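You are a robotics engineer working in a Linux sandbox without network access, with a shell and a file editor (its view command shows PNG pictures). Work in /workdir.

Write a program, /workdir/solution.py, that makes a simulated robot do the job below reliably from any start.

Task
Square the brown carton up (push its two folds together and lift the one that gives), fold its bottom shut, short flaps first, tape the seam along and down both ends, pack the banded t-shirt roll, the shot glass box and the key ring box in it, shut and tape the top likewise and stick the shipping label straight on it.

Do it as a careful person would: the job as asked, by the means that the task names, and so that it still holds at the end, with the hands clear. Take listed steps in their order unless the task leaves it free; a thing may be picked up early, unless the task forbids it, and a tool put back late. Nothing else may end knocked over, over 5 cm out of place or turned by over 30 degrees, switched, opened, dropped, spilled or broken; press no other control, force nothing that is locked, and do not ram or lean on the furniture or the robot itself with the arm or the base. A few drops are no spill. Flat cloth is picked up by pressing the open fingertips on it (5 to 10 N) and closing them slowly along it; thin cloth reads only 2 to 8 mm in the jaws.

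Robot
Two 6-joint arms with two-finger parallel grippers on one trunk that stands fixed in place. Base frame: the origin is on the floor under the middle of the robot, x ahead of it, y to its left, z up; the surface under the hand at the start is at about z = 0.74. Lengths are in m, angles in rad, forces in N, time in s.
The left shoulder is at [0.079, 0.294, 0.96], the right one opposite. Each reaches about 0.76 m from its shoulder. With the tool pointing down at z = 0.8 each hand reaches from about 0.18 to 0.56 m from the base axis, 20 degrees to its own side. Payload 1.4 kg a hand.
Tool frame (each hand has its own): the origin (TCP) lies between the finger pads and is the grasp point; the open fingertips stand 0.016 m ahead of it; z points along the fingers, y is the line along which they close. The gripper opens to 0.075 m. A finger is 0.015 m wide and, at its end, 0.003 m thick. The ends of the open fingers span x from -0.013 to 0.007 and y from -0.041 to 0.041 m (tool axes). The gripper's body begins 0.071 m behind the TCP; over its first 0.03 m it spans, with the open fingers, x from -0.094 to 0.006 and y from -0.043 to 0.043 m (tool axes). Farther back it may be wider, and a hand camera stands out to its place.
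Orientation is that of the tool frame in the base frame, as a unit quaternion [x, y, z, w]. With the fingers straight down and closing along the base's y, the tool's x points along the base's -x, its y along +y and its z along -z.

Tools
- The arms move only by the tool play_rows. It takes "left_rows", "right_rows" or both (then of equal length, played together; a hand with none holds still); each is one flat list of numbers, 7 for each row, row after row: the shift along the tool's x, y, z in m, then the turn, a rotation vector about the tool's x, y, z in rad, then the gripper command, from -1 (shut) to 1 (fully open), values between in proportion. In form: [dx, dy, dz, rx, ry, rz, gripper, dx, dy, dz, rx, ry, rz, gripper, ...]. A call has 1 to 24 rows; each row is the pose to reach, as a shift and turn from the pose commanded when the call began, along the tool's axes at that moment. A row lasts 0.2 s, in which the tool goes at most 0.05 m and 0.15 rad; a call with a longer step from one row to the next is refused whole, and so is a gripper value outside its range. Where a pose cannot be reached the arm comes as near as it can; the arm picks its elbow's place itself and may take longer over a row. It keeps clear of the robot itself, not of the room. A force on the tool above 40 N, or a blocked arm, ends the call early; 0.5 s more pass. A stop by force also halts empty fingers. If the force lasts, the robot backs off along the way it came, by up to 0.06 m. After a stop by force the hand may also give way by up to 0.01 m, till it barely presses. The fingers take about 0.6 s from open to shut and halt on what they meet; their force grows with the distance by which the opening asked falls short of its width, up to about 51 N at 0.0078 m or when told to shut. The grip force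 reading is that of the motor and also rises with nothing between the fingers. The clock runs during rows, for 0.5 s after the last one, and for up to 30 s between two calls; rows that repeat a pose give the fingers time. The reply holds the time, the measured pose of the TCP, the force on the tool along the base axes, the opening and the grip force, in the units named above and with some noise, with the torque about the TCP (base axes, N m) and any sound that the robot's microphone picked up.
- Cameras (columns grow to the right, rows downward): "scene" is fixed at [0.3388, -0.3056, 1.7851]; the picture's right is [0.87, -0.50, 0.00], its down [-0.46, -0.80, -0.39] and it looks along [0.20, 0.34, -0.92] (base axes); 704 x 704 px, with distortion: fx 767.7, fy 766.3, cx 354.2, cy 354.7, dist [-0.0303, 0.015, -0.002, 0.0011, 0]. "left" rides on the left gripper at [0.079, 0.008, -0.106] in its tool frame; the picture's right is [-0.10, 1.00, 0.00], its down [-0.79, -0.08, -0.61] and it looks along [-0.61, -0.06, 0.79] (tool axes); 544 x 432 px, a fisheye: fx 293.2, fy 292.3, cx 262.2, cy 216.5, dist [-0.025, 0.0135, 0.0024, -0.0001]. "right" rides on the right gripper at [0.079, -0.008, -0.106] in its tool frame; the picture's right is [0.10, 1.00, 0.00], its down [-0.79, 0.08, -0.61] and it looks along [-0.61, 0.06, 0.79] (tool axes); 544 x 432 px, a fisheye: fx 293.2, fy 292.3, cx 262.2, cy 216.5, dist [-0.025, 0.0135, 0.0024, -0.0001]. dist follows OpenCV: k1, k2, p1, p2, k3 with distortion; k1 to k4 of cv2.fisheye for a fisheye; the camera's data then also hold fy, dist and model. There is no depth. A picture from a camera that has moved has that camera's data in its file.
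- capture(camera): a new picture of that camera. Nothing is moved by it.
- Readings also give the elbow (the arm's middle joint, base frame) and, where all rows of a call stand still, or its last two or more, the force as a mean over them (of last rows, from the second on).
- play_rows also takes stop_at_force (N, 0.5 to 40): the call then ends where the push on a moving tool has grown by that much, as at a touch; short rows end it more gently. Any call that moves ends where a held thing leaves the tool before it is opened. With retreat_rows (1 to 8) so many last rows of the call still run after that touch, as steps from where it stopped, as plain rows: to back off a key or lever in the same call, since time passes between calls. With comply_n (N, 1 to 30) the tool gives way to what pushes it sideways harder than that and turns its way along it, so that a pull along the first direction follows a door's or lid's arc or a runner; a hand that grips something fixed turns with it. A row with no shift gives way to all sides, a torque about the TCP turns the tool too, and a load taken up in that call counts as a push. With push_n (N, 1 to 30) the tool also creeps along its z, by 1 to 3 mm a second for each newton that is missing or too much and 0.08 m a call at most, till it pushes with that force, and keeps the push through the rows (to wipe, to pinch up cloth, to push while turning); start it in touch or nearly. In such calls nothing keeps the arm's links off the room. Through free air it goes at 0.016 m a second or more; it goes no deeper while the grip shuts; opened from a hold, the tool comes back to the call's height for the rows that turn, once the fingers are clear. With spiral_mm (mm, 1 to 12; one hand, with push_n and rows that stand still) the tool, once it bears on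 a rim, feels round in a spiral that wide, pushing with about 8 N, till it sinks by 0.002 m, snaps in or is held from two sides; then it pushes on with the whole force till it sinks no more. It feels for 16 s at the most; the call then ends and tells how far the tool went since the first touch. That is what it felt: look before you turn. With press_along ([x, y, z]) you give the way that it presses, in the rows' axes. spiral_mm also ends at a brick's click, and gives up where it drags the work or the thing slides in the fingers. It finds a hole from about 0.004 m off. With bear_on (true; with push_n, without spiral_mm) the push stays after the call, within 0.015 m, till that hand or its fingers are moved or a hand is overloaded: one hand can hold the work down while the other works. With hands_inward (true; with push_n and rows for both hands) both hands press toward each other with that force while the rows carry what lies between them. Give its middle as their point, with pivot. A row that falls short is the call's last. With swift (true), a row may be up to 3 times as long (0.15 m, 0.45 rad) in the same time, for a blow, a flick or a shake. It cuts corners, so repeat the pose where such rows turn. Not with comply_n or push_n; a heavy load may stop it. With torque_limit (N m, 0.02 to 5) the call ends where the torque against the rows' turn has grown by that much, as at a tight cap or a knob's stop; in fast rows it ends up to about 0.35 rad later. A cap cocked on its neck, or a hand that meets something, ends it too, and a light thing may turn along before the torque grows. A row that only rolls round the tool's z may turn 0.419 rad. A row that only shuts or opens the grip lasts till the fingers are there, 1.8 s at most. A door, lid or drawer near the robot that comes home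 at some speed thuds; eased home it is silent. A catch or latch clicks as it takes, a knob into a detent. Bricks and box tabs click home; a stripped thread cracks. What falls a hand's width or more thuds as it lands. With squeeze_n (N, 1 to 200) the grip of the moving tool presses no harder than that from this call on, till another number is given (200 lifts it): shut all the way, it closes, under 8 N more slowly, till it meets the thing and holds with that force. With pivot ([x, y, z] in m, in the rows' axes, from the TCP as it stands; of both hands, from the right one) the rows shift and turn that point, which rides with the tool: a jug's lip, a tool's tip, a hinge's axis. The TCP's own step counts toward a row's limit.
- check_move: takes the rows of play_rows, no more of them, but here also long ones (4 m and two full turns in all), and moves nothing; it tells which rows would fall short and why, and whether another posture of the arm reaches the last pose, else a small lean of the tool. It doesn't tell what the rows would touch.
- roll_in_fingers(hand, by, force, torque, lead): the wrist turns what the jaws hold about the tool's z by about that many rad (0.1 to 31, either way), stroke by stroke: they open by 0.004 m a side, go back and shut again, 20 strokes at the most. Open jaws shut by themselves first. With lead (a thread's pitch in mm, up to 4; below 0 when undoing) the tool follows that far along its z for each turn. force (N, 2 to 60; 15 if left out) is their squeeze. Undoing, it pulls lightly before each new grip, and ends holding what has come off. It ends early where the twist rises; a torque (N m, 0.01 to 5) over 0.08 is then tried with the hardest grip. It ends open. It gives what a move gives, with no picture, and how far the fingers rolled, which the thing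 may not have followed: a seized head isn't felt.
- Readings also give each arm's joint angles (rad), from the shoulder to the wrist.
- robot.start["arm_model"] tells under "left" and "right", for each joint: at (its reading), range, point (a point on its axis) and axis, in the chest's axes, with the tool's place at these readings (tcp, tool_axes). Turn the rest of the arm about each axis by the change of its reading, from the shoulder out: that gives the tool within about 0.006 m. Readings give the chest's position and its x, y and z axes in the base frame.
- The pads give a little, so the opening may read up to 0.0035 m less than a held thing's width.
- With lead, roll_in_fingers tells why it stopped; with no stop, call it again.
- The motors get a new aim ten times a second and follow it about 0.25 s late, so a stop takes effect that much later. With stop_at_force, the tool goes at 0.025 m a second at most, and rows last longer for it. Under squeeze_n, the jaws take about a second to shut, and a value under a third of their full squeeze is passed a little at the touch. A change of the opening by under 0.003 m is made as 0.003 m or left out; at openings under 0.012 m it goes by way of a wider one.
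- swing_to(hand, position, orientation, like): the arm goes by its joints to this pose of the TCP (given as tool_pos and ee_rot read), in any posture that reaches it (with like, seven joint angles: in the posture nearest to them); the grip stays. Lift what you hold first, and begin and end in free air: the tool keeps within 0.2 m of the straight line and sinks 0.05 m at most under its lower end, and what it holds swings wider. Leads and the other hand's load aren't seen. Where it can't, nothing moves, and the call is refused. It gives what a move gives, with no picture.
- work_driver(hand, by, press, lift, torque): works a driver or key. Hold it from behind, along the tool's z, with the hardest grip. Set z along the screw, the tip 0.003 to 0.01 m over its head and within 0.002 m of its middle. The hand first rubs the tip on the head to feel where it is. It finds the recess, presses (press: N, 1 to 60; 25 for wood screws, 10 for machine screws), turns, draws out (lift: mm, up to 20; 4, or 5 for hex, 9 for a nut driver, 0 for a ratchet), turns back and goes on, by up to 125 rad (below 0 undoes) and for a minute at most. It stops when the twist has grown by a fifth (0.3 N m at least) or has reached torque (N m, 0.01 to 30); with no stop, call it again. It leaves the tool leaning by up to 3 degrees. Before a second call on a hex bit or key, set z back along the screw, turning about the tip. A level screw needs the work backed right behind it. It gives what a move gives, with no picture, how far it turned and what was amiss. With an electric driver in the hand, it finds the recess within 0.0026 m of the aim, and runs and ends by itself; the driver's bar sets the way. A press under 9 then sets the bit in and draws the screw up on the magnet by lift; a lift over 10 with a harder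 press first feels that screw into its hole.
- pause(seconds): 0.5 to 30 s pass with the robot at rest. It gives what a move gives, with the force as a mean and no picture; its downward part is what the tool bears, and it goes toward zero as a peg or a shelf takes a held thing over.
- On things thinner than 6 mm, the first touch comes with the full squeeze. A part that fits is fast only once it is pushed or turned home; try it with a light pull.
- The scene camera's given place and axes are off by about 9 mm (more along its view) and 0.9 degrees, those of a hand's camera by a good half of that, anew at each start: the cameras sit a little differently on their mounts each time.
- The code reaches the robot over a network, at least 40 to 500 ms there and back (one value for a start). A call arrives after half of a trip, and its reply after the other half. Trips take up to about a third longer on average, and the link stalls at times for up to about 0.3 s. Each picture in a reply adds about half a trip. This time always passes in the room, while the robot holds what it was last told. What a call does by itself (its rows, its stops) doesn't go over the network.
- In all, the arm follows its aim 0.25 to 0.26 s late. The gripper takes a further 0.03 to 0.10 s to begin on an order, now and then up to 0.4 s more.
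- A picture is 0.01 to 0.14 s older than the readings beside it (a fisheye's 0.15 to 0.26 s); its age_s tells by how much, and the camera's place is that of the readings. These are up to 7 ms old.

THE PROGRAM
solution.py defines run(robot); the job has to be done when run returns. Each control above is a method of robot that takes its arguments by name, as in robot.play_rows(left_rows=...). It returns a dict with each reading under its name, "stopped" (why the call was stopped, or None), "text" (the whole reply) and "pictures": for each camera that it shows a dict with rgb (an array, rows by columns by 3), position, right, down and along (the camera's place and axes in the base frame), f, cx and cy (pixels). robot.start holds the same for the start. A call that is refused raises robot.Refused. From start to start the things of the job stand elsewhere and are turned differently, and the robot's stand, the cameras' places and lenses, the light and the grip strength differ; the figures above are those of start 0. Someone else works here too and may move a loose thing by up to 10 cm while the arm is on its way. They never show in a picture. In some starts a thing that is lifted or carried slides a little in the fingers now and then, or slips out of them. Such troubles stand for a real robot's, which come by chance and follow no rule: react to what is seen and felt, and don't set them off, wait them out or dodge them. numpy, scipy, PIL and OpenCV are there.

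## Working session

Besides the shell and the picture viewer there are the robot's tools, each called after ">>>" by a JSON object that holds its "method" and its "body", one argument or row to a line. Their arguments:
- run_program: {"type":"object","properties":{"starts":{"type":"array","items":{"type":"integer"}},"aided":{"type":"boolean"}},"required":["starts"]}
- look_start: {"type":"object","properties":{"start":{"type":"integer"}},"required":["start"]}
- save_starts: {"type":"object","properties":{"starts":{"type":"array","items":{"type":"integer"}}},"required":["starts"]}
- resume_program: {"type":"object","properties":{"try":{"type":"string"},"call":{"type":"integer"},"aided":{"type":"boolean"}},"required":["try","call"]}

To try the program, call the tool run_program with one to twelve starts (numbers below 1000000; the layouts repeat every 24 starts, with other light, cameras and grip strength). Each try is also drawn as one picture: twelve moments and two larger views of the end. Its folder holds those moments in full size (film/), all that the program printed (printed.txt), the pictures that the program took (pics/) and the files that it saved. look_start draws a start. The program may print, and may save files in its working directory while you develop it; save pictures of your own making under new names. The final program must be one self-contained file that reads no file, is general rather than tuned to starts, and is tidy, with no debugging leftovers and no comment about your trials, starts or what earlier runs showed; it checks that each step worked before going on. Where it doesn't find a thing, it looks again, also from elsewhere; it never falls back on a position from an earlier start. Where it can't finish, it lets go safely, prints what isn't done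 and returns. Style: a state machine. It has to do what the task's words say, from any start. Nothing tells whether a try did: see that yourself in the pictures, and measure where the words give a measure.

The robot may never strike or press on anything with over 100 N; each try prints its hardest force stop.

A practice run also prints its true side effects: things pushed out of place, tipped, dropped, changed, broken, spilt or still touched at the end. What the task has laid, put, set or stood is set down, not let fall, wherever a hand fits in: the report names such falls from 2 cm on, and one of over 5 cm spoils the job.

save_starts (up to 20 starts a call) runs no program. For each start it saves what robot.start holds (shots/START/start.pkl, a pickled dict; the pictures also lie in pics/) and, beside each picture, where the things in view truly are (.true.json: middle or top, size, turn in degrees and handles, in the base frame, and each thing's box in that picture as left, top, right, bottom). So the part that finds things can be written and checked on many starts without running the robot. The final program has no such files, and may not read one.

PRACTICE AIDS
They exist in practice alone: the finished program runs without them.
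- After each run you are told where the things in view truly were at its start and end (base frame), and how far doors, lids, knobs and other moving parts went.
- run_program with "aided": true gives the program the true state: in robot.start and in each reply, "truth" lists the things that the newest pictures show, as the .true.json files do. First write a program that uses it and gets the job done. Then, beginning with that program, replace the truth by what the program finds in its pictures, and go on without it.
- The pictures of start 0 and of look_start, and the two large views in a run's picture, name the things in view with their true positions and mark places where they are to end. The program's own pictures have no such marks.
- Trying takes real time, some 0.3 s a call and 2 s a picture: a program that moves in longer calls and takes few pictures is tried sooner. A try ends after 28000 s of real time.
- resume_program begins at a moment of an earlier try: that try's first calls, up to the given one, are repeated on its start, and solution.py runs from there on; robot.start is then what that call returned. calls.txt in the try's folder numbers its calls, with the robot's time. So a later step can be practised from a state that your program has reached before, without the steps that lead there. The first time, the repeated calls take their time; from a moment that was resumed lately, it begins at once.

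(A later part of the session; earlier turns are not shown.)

```bash
cd /workdir; cat src/1_* src/3_* src/4_*
```

```text
"""Squares up a flat carton, tapes its bottom, packs three goods, tapes its top and sticks the label on.

The file reads from the bottom up: `Job` is the state machine, `Eyes` finds things in pictures, `Rig` moves the
arms, and the rest is geometry. Lengths are in m and forces in N; angles are in degrees except for joints.
"""
import itertools
import re
from collections import Counter, namedtuple
from contextlib import suppress
from dataclasses import dataclass, replace

import cv2
import numpy as np
from scipy.optimize import least_squares
from scipy.spatial.transform import Rotation


class Trouble(Exception):
    """A step did not go as it should."""


# ---------------------------------------------------------------------------------------------------------- geometry

TABLE = 0.74
X, Y, UP = np.eye(3)
ORIGIN = np.zeros(3)


def sin(degrees):
    return np.sin(np.radians(degrees))


def cos(degrees):
    return np.cos(np.radians(degrees))


def unit(v):
    v = np.asarray(v, float)
    return v / np.linalg.norm(v, axis=-1, keepdims=True)


def heading(degrees):
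    return np.array([cos(degrees), sin(degrees), 0.0])


def rot(axis, degrees):
    return Rotation.from_rotvec(unit(axis) * np.radians(degrees)).as_matrix()


def axes_zx(z, x):
    """The rotation whose z is the first direction and whose x lies as near as can be to the second."""
    z = unit(z)
    x = unit(x - np.dot(x, z) * z)
    return np.column_stack([x, np.cross(z, x), z])


def axes_zy(z, y):
    z = unit(z)
    y = unit(y - np.dot(y, z) * z)
    return np.column_stack([np.cross(y, z), y, z])


def pose(place=ORIGIN, axes=np.eye(3)):
    T = np.eye(4)
    T[:3, :3], T[:3, 3] = axes, place
    return T


def level(x, y, z, yaw):
    return pose([x, y, z], rot(UP, yaw))


def yaw_of(T):
    return float(np.degrees(np.arctan2(T[1, 0], T[0, 0])))


def wrapped(degrees, period=360):
    return (degrees + period / 2) % period - period / 2


def moved(T, shift):
    return pose(T[:3, 3] + shift, T[:3, :3])


def raised(T, height):
    return moved(T, height * UP)


def backed(T, distance):
    """A tool pose drawn back along its fingers."""
    return moved(T, -distance * T[:3, 2])


def inv(T):
    return pose(-T[:3, :3].T @ T[:3, 3], T[:3, :3].T)


def apply(T, points):
    return np.asarray(points, float) @ T[:3, :3].T + T[:3, 3]


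def apart(A, B):
    """The distance and the angle between two poses."""
    return np.linalg.norm(B[:3, 3] - A[:3, 3]), np.degrees(Rotation.from_matrix(A[:3, :3].T @ B[:3, :3]).magnitude())


def near(A, B, distance, angle):
    d, a = apart(A, B)
    return d <= distance and a <= angle


def blend(A, B, t):
    turn = Rotation.from_matrix(A[:3, :3].T @ B[:3, :3]).as_rotvec()
    return pose(A[:3, 3] + t * (B[:3, 3] - A[:3, 3]), A[:3, :3] @ Rotation.from_rotvec(t * turn).as_matrix())


def grid(*ranges):
    """All combinations of the given values, one to a row."""
    return np.stack(np.meshgrid(*ranges, indexing="ij"), -1).reshape(-1, len(ranges)).astype(float)


def box(T, low, high):
    """A box that spans low to high in the frame T, as its middle's pose and its half sizes."""
    low, high = np.asarray(low, float), np.asarray(high, float)
    return T @ pose((low + high) / 2), np.abs(high - low) / 2


def box_distance(points, shape):
    T, half = shape
    d = np.abs((points - T[:3, 3]) @ T[:3, :3]) - half
    return np.linalg.norm(np.maximum(d, 0), axis=-1) + np.minimum(d.max(-1), 0)


def box_points(shape, count=2):
    T, half = shape
    return apply(T, half * grid(*[np.linspace(-1, 1, count)] * 3))


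# ------------------------------------------------------------------------------------------------------------ things

HALF_LONG, HALF_WIDE, HALF_HIGH, FLAP, BOARD = 0.1067, 0.0767, 0.053, 0.074, 0.0035
SHORT_FLAPS, LONG_FLAPS = (0, 2), (1, 3)
FLAT_SHEAR = 88.0


@dataclass(frozen=True)
class Carton:
    """The carton. Its frame has x along the seam and z out of the end that is being worked on.

    The sides are numbered from +x round by +y. `flaps` and `under` tell how far the flaps at this end and at the other
    are folded in; `shear` is how far the walls are from square."""
    frame: np.ndarray
    shear: float = 0.0
    flaps: tuple = (0.0, 0.0, 0.0, 0.0)
    under: tuple = (0.0, 0.0, 0.0, 0.0)

    @property
    def standing(self):
        return self.frame[2, 2] > 0.7

    def hinge(self, k):
        """The frame of a flap's crease: x along it, y inward, z up the wall."""
        across = np.array([sin(self.shear), cos(self.shear), 0.0])
        sign = 1 if k < 2 else -1
        if k in LONG_FLAPS:
            return self.frame @ pose(sign * HALF_WIDE * across + 0.051 * UP, axes_zy(UP, -sign * Y))
        return self.frame @ pose(sign * HALF_LONG * X + 0.047 * UP, axes_zx(UP, sign * across))

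    def flap(self, k, angle=None):
        return self.hinge(k) @ pose(axes=rot(X, -(self.flaps[k] if angle is None else angle)))

    def folded(self, k, angle):
        return replace(self, flaps=tuple(float(angle) if i == k else a for i, a in enumerate(self.flaps)))

    def at(self, frame):
        return replace(self, frame=frame)

    def reversed(self):
        """The same carton, with the other end as the one that is being worked on."""
        order = (0, 3, 2, 1)
        return Carton(self.frame @ pose(axes=rot(X, 180)), -self.shear, tuple(self.under[k] for k in order),
                      tuple(self.flaps[k] for k in order))

    def boxes(self, skip=None):
        """Its shape as obstacles, which may leave one flap out."""
        half = np.array([HALF_LONG + HALF_WIDE * abs(sin(self.shear)), HALF_WIDE * cos(self.shear)]) + 0.003
        shapes = [box(self.frame, [*-half, -HALF_HIGH - FLAP * cos(min(self.under))], [*half, HALF_HIGH])]
        for k in range(4):
            n = 0.105 if k in LONG_FLAPS else 0.074
            if k != skip:
                shapes.append(box(self.flap(k), [-n, -0.002, 0], [n, 0.002, FLAP]))
        return shapes


def lying(x, y, yaw, shear):
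    """The carton on a long wall, with the end that is being worked on to the left of the seam's direction."""
    axes = rot(UP, yaw) @ np.column_stack([X, -UP, Y])
    return Carton(pose([x, y, TABLE + BOARD / 2 + max(HALF_WIDE * cos(shear), 0.004)], axes), shear)


Good = namedtuple("Good", "size hand grip_height squeeze side lean")
GOODS = {"t-shirt roll": Good((0.15, 0.054, 0.04), "left", 0.026, 15, 0.036, 20),
         "shot glass box": Good((0.088, 0.045, 0.045), "right", 0.032, 15, 0.028, 10),
         "key ring box": Good((0.09, 0.05, 0.026), "right", 0.024, 15, 0.028, 6)}
CARTON, GUN, LABEL = "carton", "tape gun", "label"

# The gun's frame is in the middle of its handle, with x toward the head and z up while it lies on its side.
GUN_HEIGHT, GUN_WEIGHT, HANDLE_WIDTH, ROLLER_RADIUS = TABLE + 0.029, 3.8, 0.022, 0.0125
ROLLER, GUN_MIDDLE = np.array([0.234, -0.033, 0.0]), np.array([0.115, 0.01, 0.0])
GUN_BALLS = np.array([[-0.045, 0, 0, 0.02], [-0.015, 0, 0, 0.02], [0.015, 0, 0, 0.02], [0.05, 0, 0, 0.02], [0.127, 0.027, 0, 0.058],
                      [0.1, -0.01, -0.018, 0.014], [0.19, -0.015, 0, 0.026], [0.234, -0.033, 0.014, 0.0135],
                      [0.234, -0.033, -0.014, 0.0135]])

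# The label's frame is in its middle, with x away from the end that overhangs the feeder.
LABEL_HEIGHT, LABEL_LENGTH, LABEL_WIDTH = TABLE + 0.075, 0.114, 0.076
HEIGHTS = {GUN: GUN_HEIGHT, LABEL: LABEL_HEIGHT}


def thing_boxes(name, T):
    """The shape of a loose thing, or of the label with its feeder, at a pose."""
    if name == GUN:
        return [box(T, [-0.06, -0.012, -0.029], [0.06, 0.012, 0.016]), box(T, [0.06, -0.03, -0.029], [0.185, 0.082, 0.029]),
                box(T, [0.18, -0.047, -0.029], [0.248, 0.02, 0.029])]
    if name == LABEL:
        return [box(T, [-0.033, -0.06, -0.075], [0.085, 0.06, 0]), box(T, [-0.057, -0.038, -0.002], [0, 0.038, 0])]
    length, width, height = GOODS[name].size
    return [box(T, [-length / 2, -width / 2, 0], [length / 2, width / 2, height])]


# ----------------------------------------------------------------------------------------------------------- cameras

def tones(rgb):
    """Lightness, redness and yellowness, on scales on which the light's strength and colour only add a constant."""
    mix = np.array([[1 / 3, 1 / 3, 1 / 3], [2, -2, 0], [1, 1, -2]], np.float32)
    return np.log(np.asarray(rgb, np.float32) + 10) @ mix.T


class View:
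    """A picture with its camera's lens, its pose as given and as corrected, and the balls (centres, radii) in its way."""

    def __init__(self, picture, blockers=None):
        self.rgb = np.ascontiguousarray(picture["rgb"]).astype(np.uint8)
        U, _, Vt = np.linalg.svd(np.column_stack([picture["right"], picture["down"], picture["along"]]).astype(float))
        self.given = self.pose = pose(picture["position"], U @ Vt)
        self.focal = np.array([picture["f"], picture.get("fy", picture["f"])], float)
        self.centre = np.array([picture["cx"], picture["cy"]], float)
        self.lens = np.array([*picture.get("dist", []), 0, 0, 0, 0, 0], float)[:5]
        self.fisheye = picture.get("model") == "fisheye"
        self.blockers = blockers
        self.tones = cv2.GaussianBlur(tones(self.rgb), (0, 0), 1.0 if self.fisheye else 0.7)

    @property
    def eye(self):
        return self.pose[:3, 3]

    def project(self, points):
        p, k = (np.asarray(points, float) - self.eye) @ self.pose[:3, :3], self.lens
        if self.fisheye:
            r = np.maximum(np.hypot(p[..., 0], p[..., 1]), 1e-9)
            angle = np.minimum(np.arctan2(r, p[..., 2]), 1.6)
            a2 = angle * angle
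            bent = p[..., :2] * (angle * (1 + a2 * (k[0] + a2 * (k[1] + a2 * (k[2] + a2 * k[3])))) / r)[..., None]
        else:
            x, y = (np.clip(p[..., i] / np.maximum(p[..., 2], 1e-3), -1.5, 1.5) for i in (0, 1))
            r2 = x * x + y * y
            radial = 1 + r2 * (k[0] + r2 * (k[1] + r2 * k[4]))
            bent = np.stack([x * radial + 2 * k[2] * x * y + k[3] * (r2 + 2 * x * x),
                             y * radial + k[2] * (r2 + 2 * y * y) + 2 * k[3] * x * y], -1)
        return bent * self.focal + self.centre

    def sample(self, image, points):
        """The values of a picture-sized image where the points show."""
        pixels = self.project(points).astype(np.float32)
        flat = np.resize(pixels.reshape(-1, 2), (-(-pixels.size // 2048), 1024, 2))
        values = cv2.remap(image, flat, None, cv2.INTER_LINEAR, borderMode=cv2.BORDER_REPLICATE)
        return values.reshape(-1, *image.shape[2:])[:pixels.size // 2].reshape(pixels.shape[:-1] + image.shape[2:])

    def outside(self, points, border=3):
        pixels = self.project(points)
        return ((pixels < border) | (pixels > np.array(self.rgb.shape[1::-1]) - 1 - border)).any(-1)

    def hidden(self, points, balls):
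        """Which points lie behind one of the balls."""
        rays = np.asarray(points) - self.eye
        lengths = np.linalg.norm(rays, axis=-1, keepdims=True)
        centres = balls[0] - self.eye
        along = np.clip(rays @ centres.T / lengths, 0, lengths)
        return ((centres ** 2).sum(-1) - 2 * along * (rays @ centres.T) / lengths + along ** 2 < balls[1] ** 2).any(-1)

    def shows(self, points):
        return ~self.outside(points) & ~self.hidden(points, self.blockers)

    def behind(self, points, shape, margin=0.0):
        """Which points lie in or behind a box."""
        T, half = shape
        start = apply(inv(T), self.eye)
        step = apply(inv(T), points) - start + 1e-12
        a, b = (-half - margin - start) / step, (half + margin - start) / step
        enter, leave = np.minimum(a, b).max(-1), np.maximum(a, b).min(-1)
        return (enter < leave) & (enter < 1) & (leave > 0)
```

```bash
cd /workdir; cat src/2_*
```

```text
# -------------------------------------------------------------------------------------------------------------- arms

UPPER_ARM, FOREARM, FOREARM_BEND, WRIST = 0.264, np.hypot(0.245, 0.06), np.arctan2(0.06, 0.245), 0.074
WRIST_IN_TOOL = np.array([-0.044, 0.0, -0.1663])
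FINGERTIP, CAMERA_IN_TOOL = np.array([0.0, 0.0, 0.016]), np.array([0.079, 0.0, -0.106])
DOWN = axes_zx(-UP, -X)
WIDE_OPEN = 0.075
JOINT_LOW = np.array([-2.583, -1.536, 0.035, -1.536, 0.035, -2.059])
JOINT_HIGH = np.array([3.019, 2.059, 3.054, 1.536, 3.107, 2.059])
JOINT_STIFFNESS = np.array([80.0, 80.0, 80.0, 10.0, 10.0, 10.0])
GUARDED_BALLS = np.array([[-0.044, 0, -0.125, 0.071], [-0.044, 0, -0.085, 0.042], [0.085, 0, -0.11, 0.032], [0, 0, 0, 0.035]])
GUARDED_ELBOW = 0.035
STAND = [box(pose(), [-0.3, -0.8, 0.5], [0.16, 0.8, 0.84]), box(pose(), [-0.3, -0.2, 0.5], [0.06, 0.2, 1.5]),
         box(pose(), [0, 0.24, 0.8], [0.098, 0.36, 1.0]), box(pose(), [0, -0.36, 0.8], [0.098, -0.24, 1.0])]
CLUTTER_TOP, TABLE_EDGE = TABLE + 0.075, 0.2
MAP_CORNER, MAP_CELL, MAP_SHAPE = np.array([0.1, -0.75]), 0.005, (160, 300)
NO_BALLS = np.zeros((0, 4))


def tip(place, axes, point=FINGERTIP):
    """The tool pose that has the given axes and puts a point of the tool, by default the shut fingertips, at a place."""
    return pose(np.asarray(place, float) - axes @ point, axes)


def hand_balls(opening):
    """The gripper as balls (x, y, z, radius) in the tool's frame."""
    w = opening / 2
    finger = np.array([[-0.003, w + 0.002, 0.006, 0.010], [-0.008, w + 0.004, -0.015, 0.014], [-0.028, w + 0.004, -0.018, 0.012],
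                       [-0.012, w + 0.007, -0.045, 0.018], [-0.047, w + 0.007, -0.047, 0.018],
                       [-0.018, w + 0.007, -0.078, 0.024], [-0.070, w + 0.007, -0.078, 0.024]])
    body = [[-0.044, 0, -0.088, 0.042], [-0.044, 0, -0.125, 0.055], [0.035, 0, -0.118, 0.018], [0.085, 0, -0.11, 0.03]]
    return np.vstack([finger, finger * [1, -1, 1, 1], body])


class Links:
    """An arm's geometry. The offsets are what its joints truly stand beyond their readings; the shift moves its base."""

    def __init__(self, side, offsets=np.zeros(6), shift=ORIGIN):
        self.side, self.offsets, self.base = side, offsets, np.array([0.06, 0.3 * side, 0.96]) + shift

    def forward(self, q):
        """The tool's poses and the places of shoulder, elbow, knuckle and wrist, for rows of joint readings."""
        s, q = self.side, q + self.offsets
        azimuth, pitch = -s * q[..., 0:1], q[..., 1:4].sum(-1, keepdims=True) - np.pi / 2
        yaw, roll = s * (q[..., 4:5] - np.pi / 2), -s * q[..., 5:6]
        out = np.concatenate([np.cos(azimuth), np.sin(azimuth), 0 * azimuth], -1)

        def leaning(angle):
            return np.sin(angle) * out + np.cos(angle) * UP

        shoulder = self.base + 0.02 * out
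        elbow = shoulder + UPPER_ARM * leaning(q[..., 1:2])
        knuckle = elbow + FOREARM * leaning(q[..., 1:2] + q[..., 2:3] - FOREARM_BEND)
        wrist = knuckle + WRIST * leaning(pitch + np.pi / 2)
        z = np.cos(yaw) * leaning(pitch + np.pi / 2) + np.sin(yaw) * np.cross(UP, out)
        x = -np.cos(roll) * leaning(pitch) - np.sin(roll) * np.cross(z, leaning(pitch))
        T = np.zeros(q.shape[:-1] + (4, 4))
        T[..., :3, :3] = np.stack([x, np.cross(z, x), z], -1)
        T[..., :3, 3] = wrist - T[..., :3, :3] @ WRIST_IN_TOOL
        T[..., 3, 3] = 1
        return T, (shoulder, elbow, knuckle, wrist)

    def solve(self, T):
        """The joint readings for tool poses, and the room left to the nearest limit (rad; below 0 when out of reach)."""
        s, T = self.side, np.asarray(T)
        x, z = T[..., :3, 0], T[..., :3, 2]
        wrist = T[..., :3, 3] + T[..., :3, :3] @ WRIST_IN_TOOL - self.base
        azimuth = np.arctan2(wrist[..., 1], wrist[..., 0])
        out = np.stack([np.cos(azimuth), np.sin(azimuth), 0 * azimuth], -1)
        yaw = np.arcsin(np.clip((z * np.cross(UP, out)).sum(-1), -1, 1))
        pitch = (np.arctan2(-z[..., 2], (z * out).sum(-1)) + 1.6) % (2 * np.pi) - 1.6
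        under = -np.sin(pitch)[..., None] * out - np.cos(pitch)[..., None] * UP
        r, h = (wrist * out).sum(-1) - 0.02 - WRIST * np.cos(pitch), wrist[..., 2] + WRIST * np.sin(pitch)
        far = np.hypot(r, h)
        bend = np.arccos(np.clip((far ** 2 - UPPER_ARM ** 2 - FOREARM ** 2) / (2 * UPPER_ARM * FOREARM), -1, 1))
        lift = np.arctan2(r, h) - np.arctan2(FOREARM * np.sin(bend), UPPER_ARM + FOREARM * np.cos(bend))
        elbow = bend + FOREARM_BEND
        roll = np.arctan2((np.cross(under, x) * z).sum(-1), (under * x).sum(-1))
        q = np.stack([-s * azimuth, lift, elbow, pitch - lift - elbow + np.pi / 2, np.pi / 2 + s * yaw, -s * roll], -1) - self.offsets
        return q, np.minimum(np.minimum(q - JOINT_LOW, JOINT_HIGH - q).min(-1), 12 * (UPPER_ARM + FOREARM - far))

    def true_pose(self, read):
        """Where the tool is when the robot reads it at a pose."""
        return self.forward(Links(self.side).solve(read)[0])[0]

    def balls(self, q, tool):
        """The centres and radii of the balls that stand for the arm: six up to the knuckle, knuckle, wrist, then the tool's."""
        T, (shoulder, elbow, knuckle, wrist) = self.forward(q)
        links = [(shoulder + elbow) / 2] + [elbow + t * (knuckle - elbow) for t in (0, 0.2, 0.4, 0.6, 0.8, 1)] + [wrist]
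        held = tool[:, :3] @ np.swapaxes(T[..., :3, :3], -1, -2) + T[..., None, :3, 3]
        return np.concatenate([np.stack(links, -2), held], -2), np.array([0.05, 0.05, 0.04, 0.04, 0.04, 0.04, 0.06, 0.06, *tool[:, 3]])

    def reach(self, T):
        """The room to the joints' limits (rad) or to where the robot guards its own stand (0.1 for each cm), whichever is less."""
        q, room = self.solve(T)
        centres = Links(self.side).balls(q, GUARDED_BALLS)[0][..., 6:, :]
        radii = np.array([0.04, 0.04, *GUARDED_BALLS[:, 3]])
        return np.minimum(room, 10 * np.min([(box_distance(centres, b) - radii).min(-1) for b in STAND], axis=0))

    def bearing(self, place):
        return float(np.degrees(np.arctan2(place[1] - self.base[1], place[0] - self.base[0])))


@dataclass
class Room:
    """What an arm has to keep clear of: boxes, a map of the distances to the clutter on the table, and the other arm."""
    boxes: list
    clutter: np.ndarray
    other_arm: tuple = None

    def distances(self, points):
        """The distances of points from the clutter and from each box."""
        cell = np.clip(np.round((points[..., :2] - MAP_CORNER) / MAP_CELL).astype(int), 0, np.array(MAP_SHAPE) - 1)
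        clutter = np.hypot(self.clutter[cell[..., 0], cell[..., 1]], np.maximum(points[..., 2] - CLUTTER_TOP, 0))
        return np.stack([clutter] + [box_distance(points, b) for b in self.boxes], -1)

    def clearances(self, arm, q, tool):
        """The least distances of an arm from the table (first), the stand, the things and the other arm."""
        centres, radii = arm.balls(q, tool)
        lower, sizes = centres[..., 4:, :], radii[4:]
        least = [(lower[..., 2] - sizes).min(-1) - TABLE] + [(box_distance(lower[..., 2:, :], b) - sizes[2:]).min(-1) for b in STAND]
        least += list(np.moveaxis((self.distances(lower) - sizes[:, None]).min(-2), -1, 0))
        if self.other_arm is not None:
            others, other_radii = self.other_arm
            square = (centres ** 2).sum(-1)[..., None] + (others ** 2).sum(-1) - 2 * centres @ others.T
            least.append((np.sqrt(np.maximum(square, 0)) - radii[:, None] - other_radii).min((-1, -2)))
        return np.stack(least, -1)


def ease(arm, poses, room, tool):
    """The room that an arm has at the worst of its poses: to its limits (rad), or to the things (0.1 at a touch, 0.15 for each cm)."""
    clear = room.clearances(arm, arm.solve(poses)[0], tool)[..., 1 + len(STAND):].min((-1, -2))
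    return np.minimum(arm.reach(poses).min(-1), 0.1 + 15 * clear)


def choose(arm, poses_for, options, room, tool, cost=lambda *option: 0.0):
    """The option whose poses are easiest, less its cost."""
    options = list(options)
    poses = np.array([poses_for(*option) for option in options])
    in_reach = arm.reach(poses).min(-1)
    score = np.minimum(ease(arm, poses, room, tool), 0.35) + 5 * np.minimum(in_reach - 0.05, 0)
    best = int(np.argmax(score - [cost(*option) for option in options]))
    if in_reach[best] < 0:
        raise Trouble(f"the {arm.name} hand cannot reach")
    return options[best]


def find_way(arm, start, goal, tool, room, margin):
    """Rows of joint angles that lead from start to goal round the obstacles, and how far they cut into the margin."""
    ends = arm.solve([start, goal])[0]
    tight = np.minimum(room.clearances(arm, ends, tool), margin)
    end_balls = arm.balls(ends, tool)[0]
    t = np.linspace(0, 1, 12, endpoint=False)[:, None]

    def lay(vias):
        knots = [np.broadcast_to(ends[0], vias[:, 0].shape), *np.swapaxes(vias, 0, 1), np.broadcast_to(ends[1], vias[:, 0].shape)]
        return np.concatenate([a[:, None] + t * (b - a)[:, None] for a, b in zip(knots, knots[1:])] + [knots[-1][:, None]], 1)

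    def judge(vias):
        q = lay(vias)
        centres = arm.balls(q, tool)[0]
        away = [np.linalg.norm(centres - balls, axis=-1).max(-1)[..., None] for balls in end_balls]
        wanted = np.minimum(margin, np.minimum(*[clear + 0.12 * d for clear, d in zip(tight, away)]))
        cut = np.maximum(wanted - room.clearances(arm, q, tool), 0).max(-1)
        outward = np.stack([np.cos(q[..., 0]), -arm.side * np.sin(q[..., 0])], -1)
        cut = np.maximum(cut, 0.07 - ((centres[..., 7, :2] - arm.base[:2]) * outward).sum(-1))
        steps = np.linalg.norm(np.diff(centres, axis=1), axis=-1).max(-1)
        carried_high = 3 * (arm.load.weight > 0) * centres[..., -1, 2].max(1)
        return steps.sum(1) + 2 * (steps ** 2).sum(1) + carried_high + 60 * cut.max(1) + 10 * cut.sum(1), cut.max(1)

    def limited(vias):
        return np.clip(vias, np.maximum(JOINT_LOW + 0.06, [-9, -9, 0.55, -9, -9, -9]), JOINT_HIGH - 0.06)

    seeds = [[ends[0] + k / 4 * (ends[1] - ends[0]) for k in (1, 2, 3)]]
    for back, height in ((0.0, 0.05), (0.0, 0.12), (0.05, 0.03), (0.06, 0.1)):
        first, last = arm.solve([raised(backed(T, back), height) for T in (start, goal)])[0]
        seeds += [limited(np.array([first, (first + last) / 2 - [0, lift, 0, -lift, 0, 0], last])) for lift in (0, 0.3)]
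    seeds, dice, found = np.array(seeds), np.random.default_rng(0), []
    costs, cuts = judge(seeds)
    for i in np.argsort(costs)[:3]:
        best, cost, cut = seeds[i], costs[i], cuts[i]
        for rounds in range(35):
            if cut < 0.002 and (i == 0 or rounds > 10):
                break
            noise = dice.choice([0.03, 0.08, 0.2, 0.5], (32, 1, 1)) * (dice.normal(size=(32, 1, 6)) + dice.normal(size=(32, 3, 6)))
            tries = limited(best + noise * (dice.random((32, 3, 1)) < 0.6))
            new_costs, new_cuts = judge(tries)
            k = int(np.argmin(new_costs))
            if new_costs[k] < cost:
                best, cost, cut = tries[k], new_costs[k], new_cuts[k]
        found.append((cut, best))
        if cut < 0.3 * margin:
            break
    cut, best = min(found, key=lambda way: way[0])
    return lay(best[None])[0], cut


def thinned(poses, step=0.04, turn=7.5):
    """The same way in as few rows as the limits of a row allow."""
    fine = [poses[0]]
    for A, B in zip(poses, poses[1:]):
        d, a = apart(A, B)
        n = int(5 * max(d / step, a / turn)) + 1
        fine += [blend(A, B, (i + 1) / n) for i in range(n)]
    rows = [fine[0]]
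    for T, following in zip(fine[1:], fine[2:]):
        if not near(rows[-1], following, step, turn):
            rows.append(T)
    return rows[1:] + [fine[-1]]


Load = namedtuple("Load", "balls weight middle point", defaults=(NO_BALLS, 0.0, FINGERTIP, FINGERTIP))
Load.__doc__ = "What a hand holds, in the tool's frame: its shape, weight, centre of mass and the point that does the pushing."


class Arm(Links):
    """An arm that is moved by true tool poses in the base frame, with its give under loads and pushes allowed for."""

    def __init__(self, rig, name, side):
        super().__init__(side)
        self.rig, self.name, self.other, self.load, self.held = rig, name, None, Load(), None
        self.jaws, self.adrift = self.opening, False
        self.halted()

    def halted(self):
        self.sent, self.goal, self.push = self.read, self.at, ORIGIN

    def fell_short(self):
        """After a pose out of reach, what the arm aims at can only be reckoned from where it is."""
        self.sent, self.goal, self.adrift = self.aim(self.at, self.push), self.at, True

    def adopt(self, links):
        self.offsets, self.base = links.offsets, links.base
        self.goal = self.true_pose(self.sent)

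    @property
    def read(self):
        last = self.rig.last
        return pose(last[self.name + "_tool_pos"], Rotation.from_quat(last[self.name + "_ee_rot"]).as_matrix())

    @property
    def at(self):
        return self.true_pose(self.read)

    @property
    def opening(self):
        return self.rig.last[self.name + "_finger_gap"]

    @property
    def tool(self):
        return np.vstack([hand_balls(max(self.opening, self.jaws)), self.load.balls])

    def shape(self, T=None):
        return self.balls(self.solve(self.at if T is None else T)[0], self.tool)

    def aim(self, T, push):
        """The pose to ask for so that the tool is at T while it bears its load and exerts the push."""
        q, load = self.solve(T)[0], self.load
        nearby = self.forward(q + np.vstack([np.zeros(6), 1e-5 * np.eye(6)]))[0]
        work = (nearby @ [*load.middle, 1])[:, 2] * load.weight + (nearby @ [*load.point, 1])[:, :3] @ push
        return Links(self.side).forward(q + (work[1:] - work[0]) / 1e-5 / JOINT_STIFFNESS)[0]

    def move(self, way, push=None, **options):
        self.rig.go({self: way}, push=None if push is None else {self: push}, **options)

    def grip(self, width, squeeze=200):
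        """Sets the jaws and returns the opening that they come to. A springy thing may halt the call; it is then repeated."""
        goal, self.jaws = self.goal, width
        try:
            self.move(goal, hold=4, squeeze_n=squeeze)
        except Trouble:
            self.move(goal, hold=3, squeeze_n=squeeze)
        return self.opening

    def settle(self, goal, rounds=1):
        """Takes out what friction and load have left between the tool and a place."""
        for _ in range(rounds):
            miss = goal[:3, 3] - self.at[:3, 3]
            if np.linalg.norm(miss) > 0.0015:
                self.move(moved(self.goal, np.clip(miss, -0.015, 0.015)), step=0.006)

    def travel(self, goal, room, width=None, margin=0.02):
        """Goes to a pose through free air and sets the jaws on the way."""
        if self.reach(goal) < -0.02:
            raise Trouble(f"the {self.name} hand cannot reach")
        if width is not None:
            self.jaws = width
        centres, radii = self.other.shape()
        radii[1:4] += GUARDED_ELBOW
        q, cut = find_way(self, self.goal, goal, self.tool, replace(room, other_arm=(centres, radii)), margin)
        if cut > 0.8 * margin:
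            raise Trouble(f"the {self.name} arm finds no free way")
        self.push = ORIGIN
        self.rig.play({self: thinned([self.goal, *self.forward(q[1:-1])[0], goal]) + [goal]})
        if self.adrift:
            self.sent, self.adrift = self.aim(self.at, ORIGIN), self.load.weight > 0
            self.move(goal, step=0.01)


class Rig:
    """The link to the robot, which plays the moves of one arm or of both."""

    def __init__(self, robot):
        self.robot, self.last, self.sounds = robot, robot.start, []
        self.arms = left, right = Arm(self, "left", 1.0), Arm(self, "right", -1.0)
        left.other, right.other = right, left

    def play(self, paths, pushes=None, **options):
        """Plays equally long lists of poses, one for each arm that moves."""
        count = len(next(iter(paths.values())))
        pushes = pushes or {arm: [arm.push] * count for arm in paths}
        table, before = [], {arm: arm.sent for arm in paths}
        for k in range(count):
            aims = {arm: arm.aim(paths[arm][k], pushes[arm][k]) for arm in paths}
            n = int(max(max(d / 0.049, a / 8.45) for d, a in (apart(before[arm], aims[arm]) for arm in paths))) + 1
            table += [{arm: blend(before[arm], aims[arm], (i + 1) / n) for arm in paths} for i in range(n)]
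            before = aims
        for part in np.array_split(np.arange(len(table)), -(-len(table) // 24)):
            rows = {}
            for arm in paths:
                grip = np.clip(2 * arm.jaws / WIDE_OPEN - 1, -1, 1)
                steps = [inv(arm.sent) @ table[k][arm] for k in part]
                rows[arm.name + "_rows"] = [round(float(v), 6) for D in steps
                                            for v in (*D[:3, 3], *Rotation.from_matrix(D[:3, :3]).as_rotvec(), grip)]
            try:
                self.last = self.robot.play_rows(**rows, **options)
            except self.robot.Refused as refusal:
                raise Trouble(f"a move was refused: {refusal}") from None
            self.sounds += re.findall(r"\w+", " ".join(re.findall(r"heard: (.*)", self.last["text"])))
            stopped, short = self.last["stopped"], "out of reach" in self.last["text"]
            for arm in paths:
                arm.sent, arm.goal, arm.push = table[part[-1]][arm], paths[arm][-1], pushes[arm][-1]
                if stopped:
                    arm.halted()
                elif short:
                    arm.fell_short()
            if stopped or short:
                raise Trouble(stopped or "a pose was out of reach")

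    def go(self, ways, step=0.04, turn=8.0, hold=0, push=None, **options):
        """Moves arms together through their poses, by at most `step` and `turn` a row, and adds `hold` rows at rest.

        `push` gives for an arm the force to exert at each of its poses, or one force for all; it stays until changed."""
        push = push or {}
        ways = {arm: np.reshape(ways.get(arm, arm.goal), (-1, 4, 4)) for arm in self.arms if arm in ways or arm in push}
        legs = max(len(way) for way in ways.values())
        ways = {arm: [arm.goal, *way, *[way[-1]] * (legs - len(way))] for arm, way in ways.items()}
        forces = {arm: [arm.push, *np.broadcast_to(push.get(arm, arm.push), (legs, 3))] for arm in ways}
        paths, pushes = {arm: [] for arm in ways}, {arm: [] for arm in ways}
        for k in range(legs):
            gaps = [apart(way[k], way[k + 1]) for way in ways.values()]
            change = max(np.linalg.norm(f[k + 1] - f[k]) for f in forces.values())
            n = max(1, int(np.ceil(max(change / 3, *(max(d / step, a / turn) for d, a in gaps)) - 1e-6)))
            shares = [(i + 1) / n for i in range(n)] + [1.0] * (hold if k == legs - 1 else 0)
            for arm, way in ways.items():
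                paths[arm] += [blend(way[k], way[k + 1], t) for t in shares]
                pushes[arm] += [forces[arm][k] + t * (forces[arm][k + 1] - forces[arm][k]) for t in shares]
        self.play(paths, pushes, **options)

    def picture(self, camera):
        return self.robot.capture(camera=camera)["pictures"][camera]
```

```bash
cd /workdir; cat src/5_* src/6_*
```

```text
# ------------------------------------------------------------------------------------------------------------ seeing

def polish(score, start, steps, halvings=4):
    """Climbs from a start to the nearest peak of a score that takes many rows of parameters at once."""
    best, steps = np.array(start, float), np.array(steps, float)
    stencil = grid(*[(0, -1, 1)] * len(best))
    for _ in range(60):
        tries = best + stencil * steps
        scores = score(tries)
        k = int(np.argmax(scores))
        best = tries[k]
        if k == 0:
            steps, halvings = steps / 2, halvings - 1
            if halvings < 0:
                break
    return best, float(scores[k])


def placed(points, spots):
    """Points of a thing's own frame for each row (x, y, yaw) of spots."""
    x, y, yaw = (spots[:, i, None] for i in range(3))
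    a, b, z = points.T
    return np.stack([x + a * cos(yaw) - b * sin(yaw), y + a * sin(yaw) + b * cos(yaw), z + 0 * x], -1)


class Look:
    """How a thing looks from above: points of its top, in its own frame but at their true heights, and their tones."""

    def __init__(self, points, colours, cell=0.004):
        self.points, self.tones, self.cell = points, colours, cell

    @classmethod
    def painted(cls, spacing, *patches):
        """Patches painted one over the other, each (colour, height, x0, x1, y0, y1) or (colour, height, x, y, radius),
        in mm. A colour of None leaves the patch out."""
        points = grid(*[np.arange(-260 + spacing / 2, 260, spacing)] * 2, [0])
        colours, (x, y, _) = np.full((len(points), 3), np.nan), points.T
        for colour, height, *shape in patches:
            if len(shape) == 3:
                inside = np.hypot(x - shape[0], y - shape[1]) <= shape[2]
            else:
                inside = (shape[0] <= x) & (x <= shape[1]) & (shape[2] <= y) & (y <= shape[3])
            colours[inside], points[inside, 2] = colour or np.nan, height
        used = ~np.isnan(colours[:, 0])
        return cls(points[used] / 1000 + TABLE * UP, tones(colours[used]), max(0.004, 0.002 * spacing))

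    def likeness(self, view, points, shown=slice(None)):
        """How well the picture matches at each set of places for the points: 1 if fully, 0 if not at all."""
        seen, wanted = view.sample(view.tones, points[..., shown, :]), self.tones[shown]
        seen, wanted = seen - seen.mean(-2, keepdims=True), wanted - wanted.mean(0)
        return 2 * (seen * wanted).sum((-1, -2)) / ((seen ** 2).sum((-1, -2)) + (wanted ** 2).sum())

    def candidates(self, view, low, high, count=5):
        """The spots between two corners where the thing is most likely to lie."""
        n = int(np.linalg.norm(self.points[:, :2], axis=1).max() / self.cell) + 1
        xs, ys = (np.arange(a - n * self.cell, b + n * self.cell, self.cell / 2) for a, b in zip(low, high))
        plan = view.sample(view.tones, grid(xs, ys, [np.median(self.points[:, 2])])).reshape(len(xs), len(ys), 3)
        plan = cv2.resize(plan, None, fx=0.5, fy=0.5, interpolation=cv2.INTER_AREA)
        yaws, scores = np.arange(0, 360, 10), []
        for yaw in yaws:
            cells = tuple(np.round(placed(self.points, np.array([[0, 0, yaw]]))[0, :, :2] / self.cell).astype(int).T + n)
            mask, pattern = np.zeros((2 * n + 1,) * 2, np.float32), np.zeros((2 * n + 1,) * 2 + (3,), np.float32)
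            np.add.at(mask, cells, 1 / len(self.points))
            np.add.at(pattern, cells, (self.tones - self.tones.mean(0)) / len(self.points))
            means = [cv2.matchTemplate(image, mask, cv2.TM_CCORR) for image in (*cv2.split(plan), (plan ** 2).sum(-1))]
            spread = means[3] - sum(mean ** 2 for mean in means[:3])
            scores.append(2 * cv2.matchTemplate(plan, pattern, cv2.TM_CCORR) / (spread + self.tones.var(0).sum()))
        scores, spots = np.array(scores), []
        for _ in range(count):
            k, i, j = np.unravel_index(np.argmax(scores), scores.shape)
            spots.append((low[0] + i * self.cell, low[1] + j * self.cell, yaws[k]))
            scores[np.abs(wrapped(yaws - yaws[k])) < 60, max(i - 5, 0):i + 6, max(j - 5, 0):j + 6] = -1
        return np.array(spots)

    def fit(self, view, spot, least_shown):
        """The spot (x, y, yaw) nearby that matches best, and its likeness, if enough of the thing is in sight."""
        shown = view.shows(placed(self.points, np.array([spot]))[0])
        if shown.mean() < least_shown:
            return None, -1.0
        return polish(lambda spots: self.likeness(view, placed(self.points, spots), shown), spot, (0.003, 0.003, 4))

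    def find(self, view, low=(0.18, -0.55), high=(0.78, 0.62)):
        return max((self.fit(view, spot, 0.88) for spot in self.candidates(view, low, high)), key=lambda match: match[1])


GREY, WHITE, DARK, RED, AMBER, BROWN = (140, 140, 140), (190, 190, 190), (42, 43, 47), (160, 52, 48), (150, 95, 42), (150, 116, 80)
LOOKS = {
    "t-shirt roll": Look.painted(2.5, (GREY, 20, -88, 88, -39, 39), (None, 0, -81, 81, -32, 32), (DARK, 36, -73, 73, -22, 22),
                         ((190, 150, 105), 38, -25, 25, -22, 22), ((215, 210, 210), 40, -16, 16, -11, 11), ((220, 125, 70), 40, 0, 0, 9)),
    "shot glass box": Look.painted(1.5, (WHITE, 45, -43, 43, -21, 21), ((145, 175, 187), 45, -37, -1, 5, 14), ((115, 155, 180), 45, -37, -1, -5, 5),
                           ((110, 125, 165), 45, -37, -1, -15, -5), ((130, 130, 133), 45, 9, 37, 1, 9), ((130, 130, 133), 45, 7, 39, -9, -1)),
    "key ring box": Look.painted(1.5, ((200, 165, 190), 26, -44, 44, -24, 24), ((195, 90, 145), 26, -17, 0, 16), ((205, 175, 75), 26, -17, 0, 6),
                         ((135, 112, 132), 26, 15, 38, 1, 11), ((135, 112, 132), 26, 13, 40, -11, -1)),
    GUN: Look.painted(3, (GREY, 25, -75, 55, -33, 33), (None, 0, -68, 60, -22, 22), (RED, 44, -58, 58, -10, 10), (AMBER, 53, 127, 27, 52),
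              (RED, 55, 127, 27, 37), (DARK, 56, 234, -33, 10)),
    LABEL: Look.painted(2, (DARK, 75, -30, 80, -56, 56), (WHITE, 75, -57, 57, -38, 38), ((115, 115, 115), 75, -45, -21, -26, 26),
                ((155, 155, 155), 75, 10, 50, -15, 33))}
FLAT_LOOK = Look.painted(4, (GREY, 5, -205, 205, -147, 147), (BROWN, 8, -182, 182, -125, 125), ((70, 55, 40), 10, 28, 32, -122, -52),
                 ((70, 55, 40), 10, 28, 32, 52, 122))


def find_thing(view, name, was=None):
    """The pose of a loose thing, within a hand's length of where it was if that is given."""
    spot, likeness = LOOKS[name].find(view, *([] if was is None else [was[:2, 3] - 0.15, was[:2, 3] + 0.15]))
    return level(spot[0], spot[1], HEIGHTS.get(name, TABLE), spot[2]) if likeness > 0.74 else None


def still_there(view, name, place):
    """Whether the part of a thing that is in sight shows at the given place."""
    spot, likeness = LOOKS[name].fit(view, (*place[:2, 3], yaw_of(place)), 0.4)
    return likeness > 0.62 and near(level(spot[0], spot[1], place[2, 3], spot[2]), place, 0.008, 6)


def find_flat(view):
    spot, likeness = FLAT_LOOK.find(view, (0.25, -0.2), (0.68, 0.3))
    return lying(*spot, FLAT_SHEAR) if likeness > 0.5 else None


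def clutter_map(views, boxes):
    """For each cell of the table, the distance to the nearest cell that no view shows bare or under one of the boxes."""
    cells = grid(*[corner + MAP_CELL * np.arange(n) for corner, n in zip(MAP_CORNER, MAP_SHAPE)], [TABLE])
    bare, known = np.zeros(len(cells), bool), np.zeros(len(cells), bool)
    for view in views:
        light = cv2.GaussianBlur(np.log(view.rgb.astype(np.float32).mean(-1) + 8), (0, 0), 1.0)
        slope = np.hypot(cv2.Sobel(light, -1, 1, 0), cv2.Sobel(light, -1, 0, 1)) / 8
        shown, brightness = view.shows(cells), view.sample(light, cells)
        smooth = shown & (view.sample(cv2.dilate(slope, np.ones((3, 3))), cells) < 0.09)
        bare |= smooth & (brightness > np.percentile(brightness[smooth], 70) - 0.85)
        known |= np.any([view.behind(cells, shape, 0.014) for shape in boxes], 0) & ~view.outside(cells)
    free = (bare | known | (cells[:, 0] < TABLE_EDGE + 0.02)).reshape(MAP_SHAPE).astype(np.uint8)
    _, islands, sizes, _ = cv2.connectedComponentsWithStats(1 - free)
    free[sizes[islands, cv2.CC_STAT_AREA] < 12] = 1
    return cv2.distanceTransform(free, cv2.DIST_L2, 5) * MAP_CELL


# ------------------------------------------------------------------------------------------------------- calibration

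# Patches that are easy to know again, as (x, y, height, half length, half width) in mm in the thing's frame.
LANDMARKS = {"t-shirt roll": [(0, 0, 39, 32, 15)], "shot glass box": [(0, 0, 45, 42, 20)], "key ring box": [(0, 0, 26, 43, 22)],
             GUN: [(127, 27, 55, 44, 44)], LABEL: [(-22, 0, 75, 30, 46), (38, 0, 75, 30, 46)],
             CARTON: [(x, y, z, 28, 28) for x, z in ((180, 4), (30, 12), (-180, 8)) for y in (-115, 115)]}


def landmarks(view, places):
    """The patches that a view shows on the things, each as its middle and its look about that middle."""
    marks = []
    for name, T in places.items():
        for x, y, z, half_length, half_width in np.array(LANDMARKS[name]) / 1000:
            middle = np.array([*apply(T, [x, y, 0])[:2], TABLE + z])
            points = middle + grid(np.arange(-half_length, half_length, 0.003), np.arange(-half_width, half_width, 0.003), [0]) @ T[:3, :3].T
            if view.shows(points).all():
                marks.append((middle, Look(points - middle * [1, 1, 0], view.sample(view.tones, points))))
    return marks


def track(view, middle, look, span):
    """The pixel where a landmark shows, up to `span` from where it should."""
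    def likeness(spots):
        return look.likeness(view, placed(look.points, spots))

    spots = grid(*[c + np.arange(-span, span + 0.001, 0.004) for c in middle[:2]], [0])
    if view.outside(middle, 10) or (view.eye - middle) @ UP < 0.4 * np.linalg.norm(view.eye - middle):
        return None
    spot, score = polish(likeness, spots[np.argmax(likeness(spots))], (0.002, 0.002, 3), 3)
    if score > 0.6 and view.shows(placed(look.points, spot[None])).mean() > 0.95:
        return view.project([*spot[:2], middle[2]])
    return None


class Calibration:
    """How the cameras sit on their mounts and how far the arms are from their readings. Each of its numbers counts in
    units of the error that is to be expected."""

    SCENE = np.array([0.009, 0.009, 0.014, 0.013, 0.013, 0.013])
    MOUNT = np.array([0.004, 0.004, 0.004, 0.006, 0.006, 0.006])
    JOINTS, SAG = np.radians([0.4, 0.4, 0.4, 3.5, 0.5, 3.5]), np.radians([0, 0.6, 0.1, 0, -0.6, 0])
    BASE = 0.0015

    def __init__(self, numbers=np.zeros(36)):
        def nudge(change):
            return pose(change[:3], Rotation.from_rotvec(change[3:]).as_matrix())

        self.numbers, self.scene, self.mounts, self.links = numbers, nudge(self.SCENE * numbers[:6]), {}, {}
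        for side, own in ((1.0, numbers[6:21]), (-1.0, numbers[21:])):
            # However the joints are off, the tool is about where it is read while it points down ahead of its shoulder.
            home, offsets = pose([0.35, 0.3 * side, 0.85], DOWN), self.SAG + self.JOINTS * own[6:12]
            shift = home[:3, 3] - Links(side, offsets).true_pose(home)[:3, 3] + self.BASE * own[12:]
            self.mounts[side], self.links[side] = nudge(self.MOUNT * own[:6]), Links(side, offsets, shift)

    def correct(self, view, side=None, read=None):
        """Sets a view's pose; for a hand's camera it takes the arm's side and the tool's pose as read."""
        if side is None:
            view.pose = view.given @ self.scene
        else:
            view.pose = self.links[side].true_pose(read) @ inv(read) @ view.given @ self.mounts[side]
        return view

    def place(self, scene, seen):
        """Where a point of known height lies that the scene camera, taken as given, puts at `seen`."""
        camera = scene.given @ self.scene
        ray = camera[:3, :3] @ apply(inv(scene.given), seen)
        return camera[:3, 3] + ray * (seen[2] - camera[2, 3]) / ray[2]

    def misses(self, scene, sightings):
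        """By how much the landmarks are missed in the hands' cameras, at their distance."""
        misses = []
        for side, read, view, marks, pixels in sightings:
            points = np.array([self.place(scene, mark) for mark in marks])
            self.correct(view, side, read)
            misses.append((view.project(points) - pixels) / view.focal * np.linalg.norm(points - view.eye, axis=1, keepdims=True))
        return np.vstack(misses)

    def fitted(self, scene, sightings, noise):
        def residuals(numbers):
            off = Calibration(numbers).misses(scene, sightings) / noise
            square = (off ** 2).sum(1, keepdims=True) + 1e-9
            return np.concatenate([(off * np.sqrt(6 * np.log1p(square / 6) / square)).ravel(), numbers])

        return Calibration(least_squares(residuals, self.numbers, max_nfev=30).x)


def calibrated(scene, marks, hand_views):
    """Fits the calibration to the landmarks, which it looks for ever closer in the views from the hands."""
    fit = Calibration()
    for span, noise in ((0.06, 0.005), (0.016, 0.002)):
        sightings = []
        for side, read, view in hand_views:
            found = [(middle, track(fit.correct(view, side, read), fit.place(scene, middle), look, span)) for middle, look in marks]
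            found = [pair for pair in found if pair[1] is not None]
            if found:
                sightings.append((side, read, view, *zip(*found)))
        if min(sum(sighting[0] == side for sighting in sightings) for side in (1, -1)) < 5:
            raise Trouble("the hands' cameras do not find the landmarks")
        fit = fit.fitted(scene, sightings, noise)
    misses = np.linalg.norm(fit.misses(scene, sightings), axis=1)
    note("calibration", len(marks), len(misses), np.percentile(1000 * misses, [50, 90]), [np.degrees(l.offsets).round(1) for l in fit.links.values()])
    if np.median(misses) > 0.004:
        raise Trouble("the cameras and the arms do not agree")
    return fit


class Eyes:
    """The three cameras, brought into line with the arms."""

    def __init__(self, rig):
        self.rig, self.calibration, self.last = rig, Calibration(), None

    def scene(self):
        centres, radii = zip(*[arm.shape() for arm in self.rig.arms])
        self.last = self.calibration.correct(View(self.rig.picture("scene"), (np.vstack(centres), np.hstack(radii) + 0.008)))
        return self.last

    def hand(self, arm):
        picture = self.rig.picture(arm.name)
        centres, radii = zip([part[8:22] for part in arm.shape()], arm.other.shape())
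        return self.calibration.correct(View(picture, (np.vstack(centres), np.hstack(radii))), arm.side, arm.read)

    def hidden(self, points, arm, T=None):
        """The share of the points that an arm hides from the scene camera."""
        centres, radii = arm.shape(T)
        return self.last.hidden(points, (centres, radii + 0.008)).mean()
```

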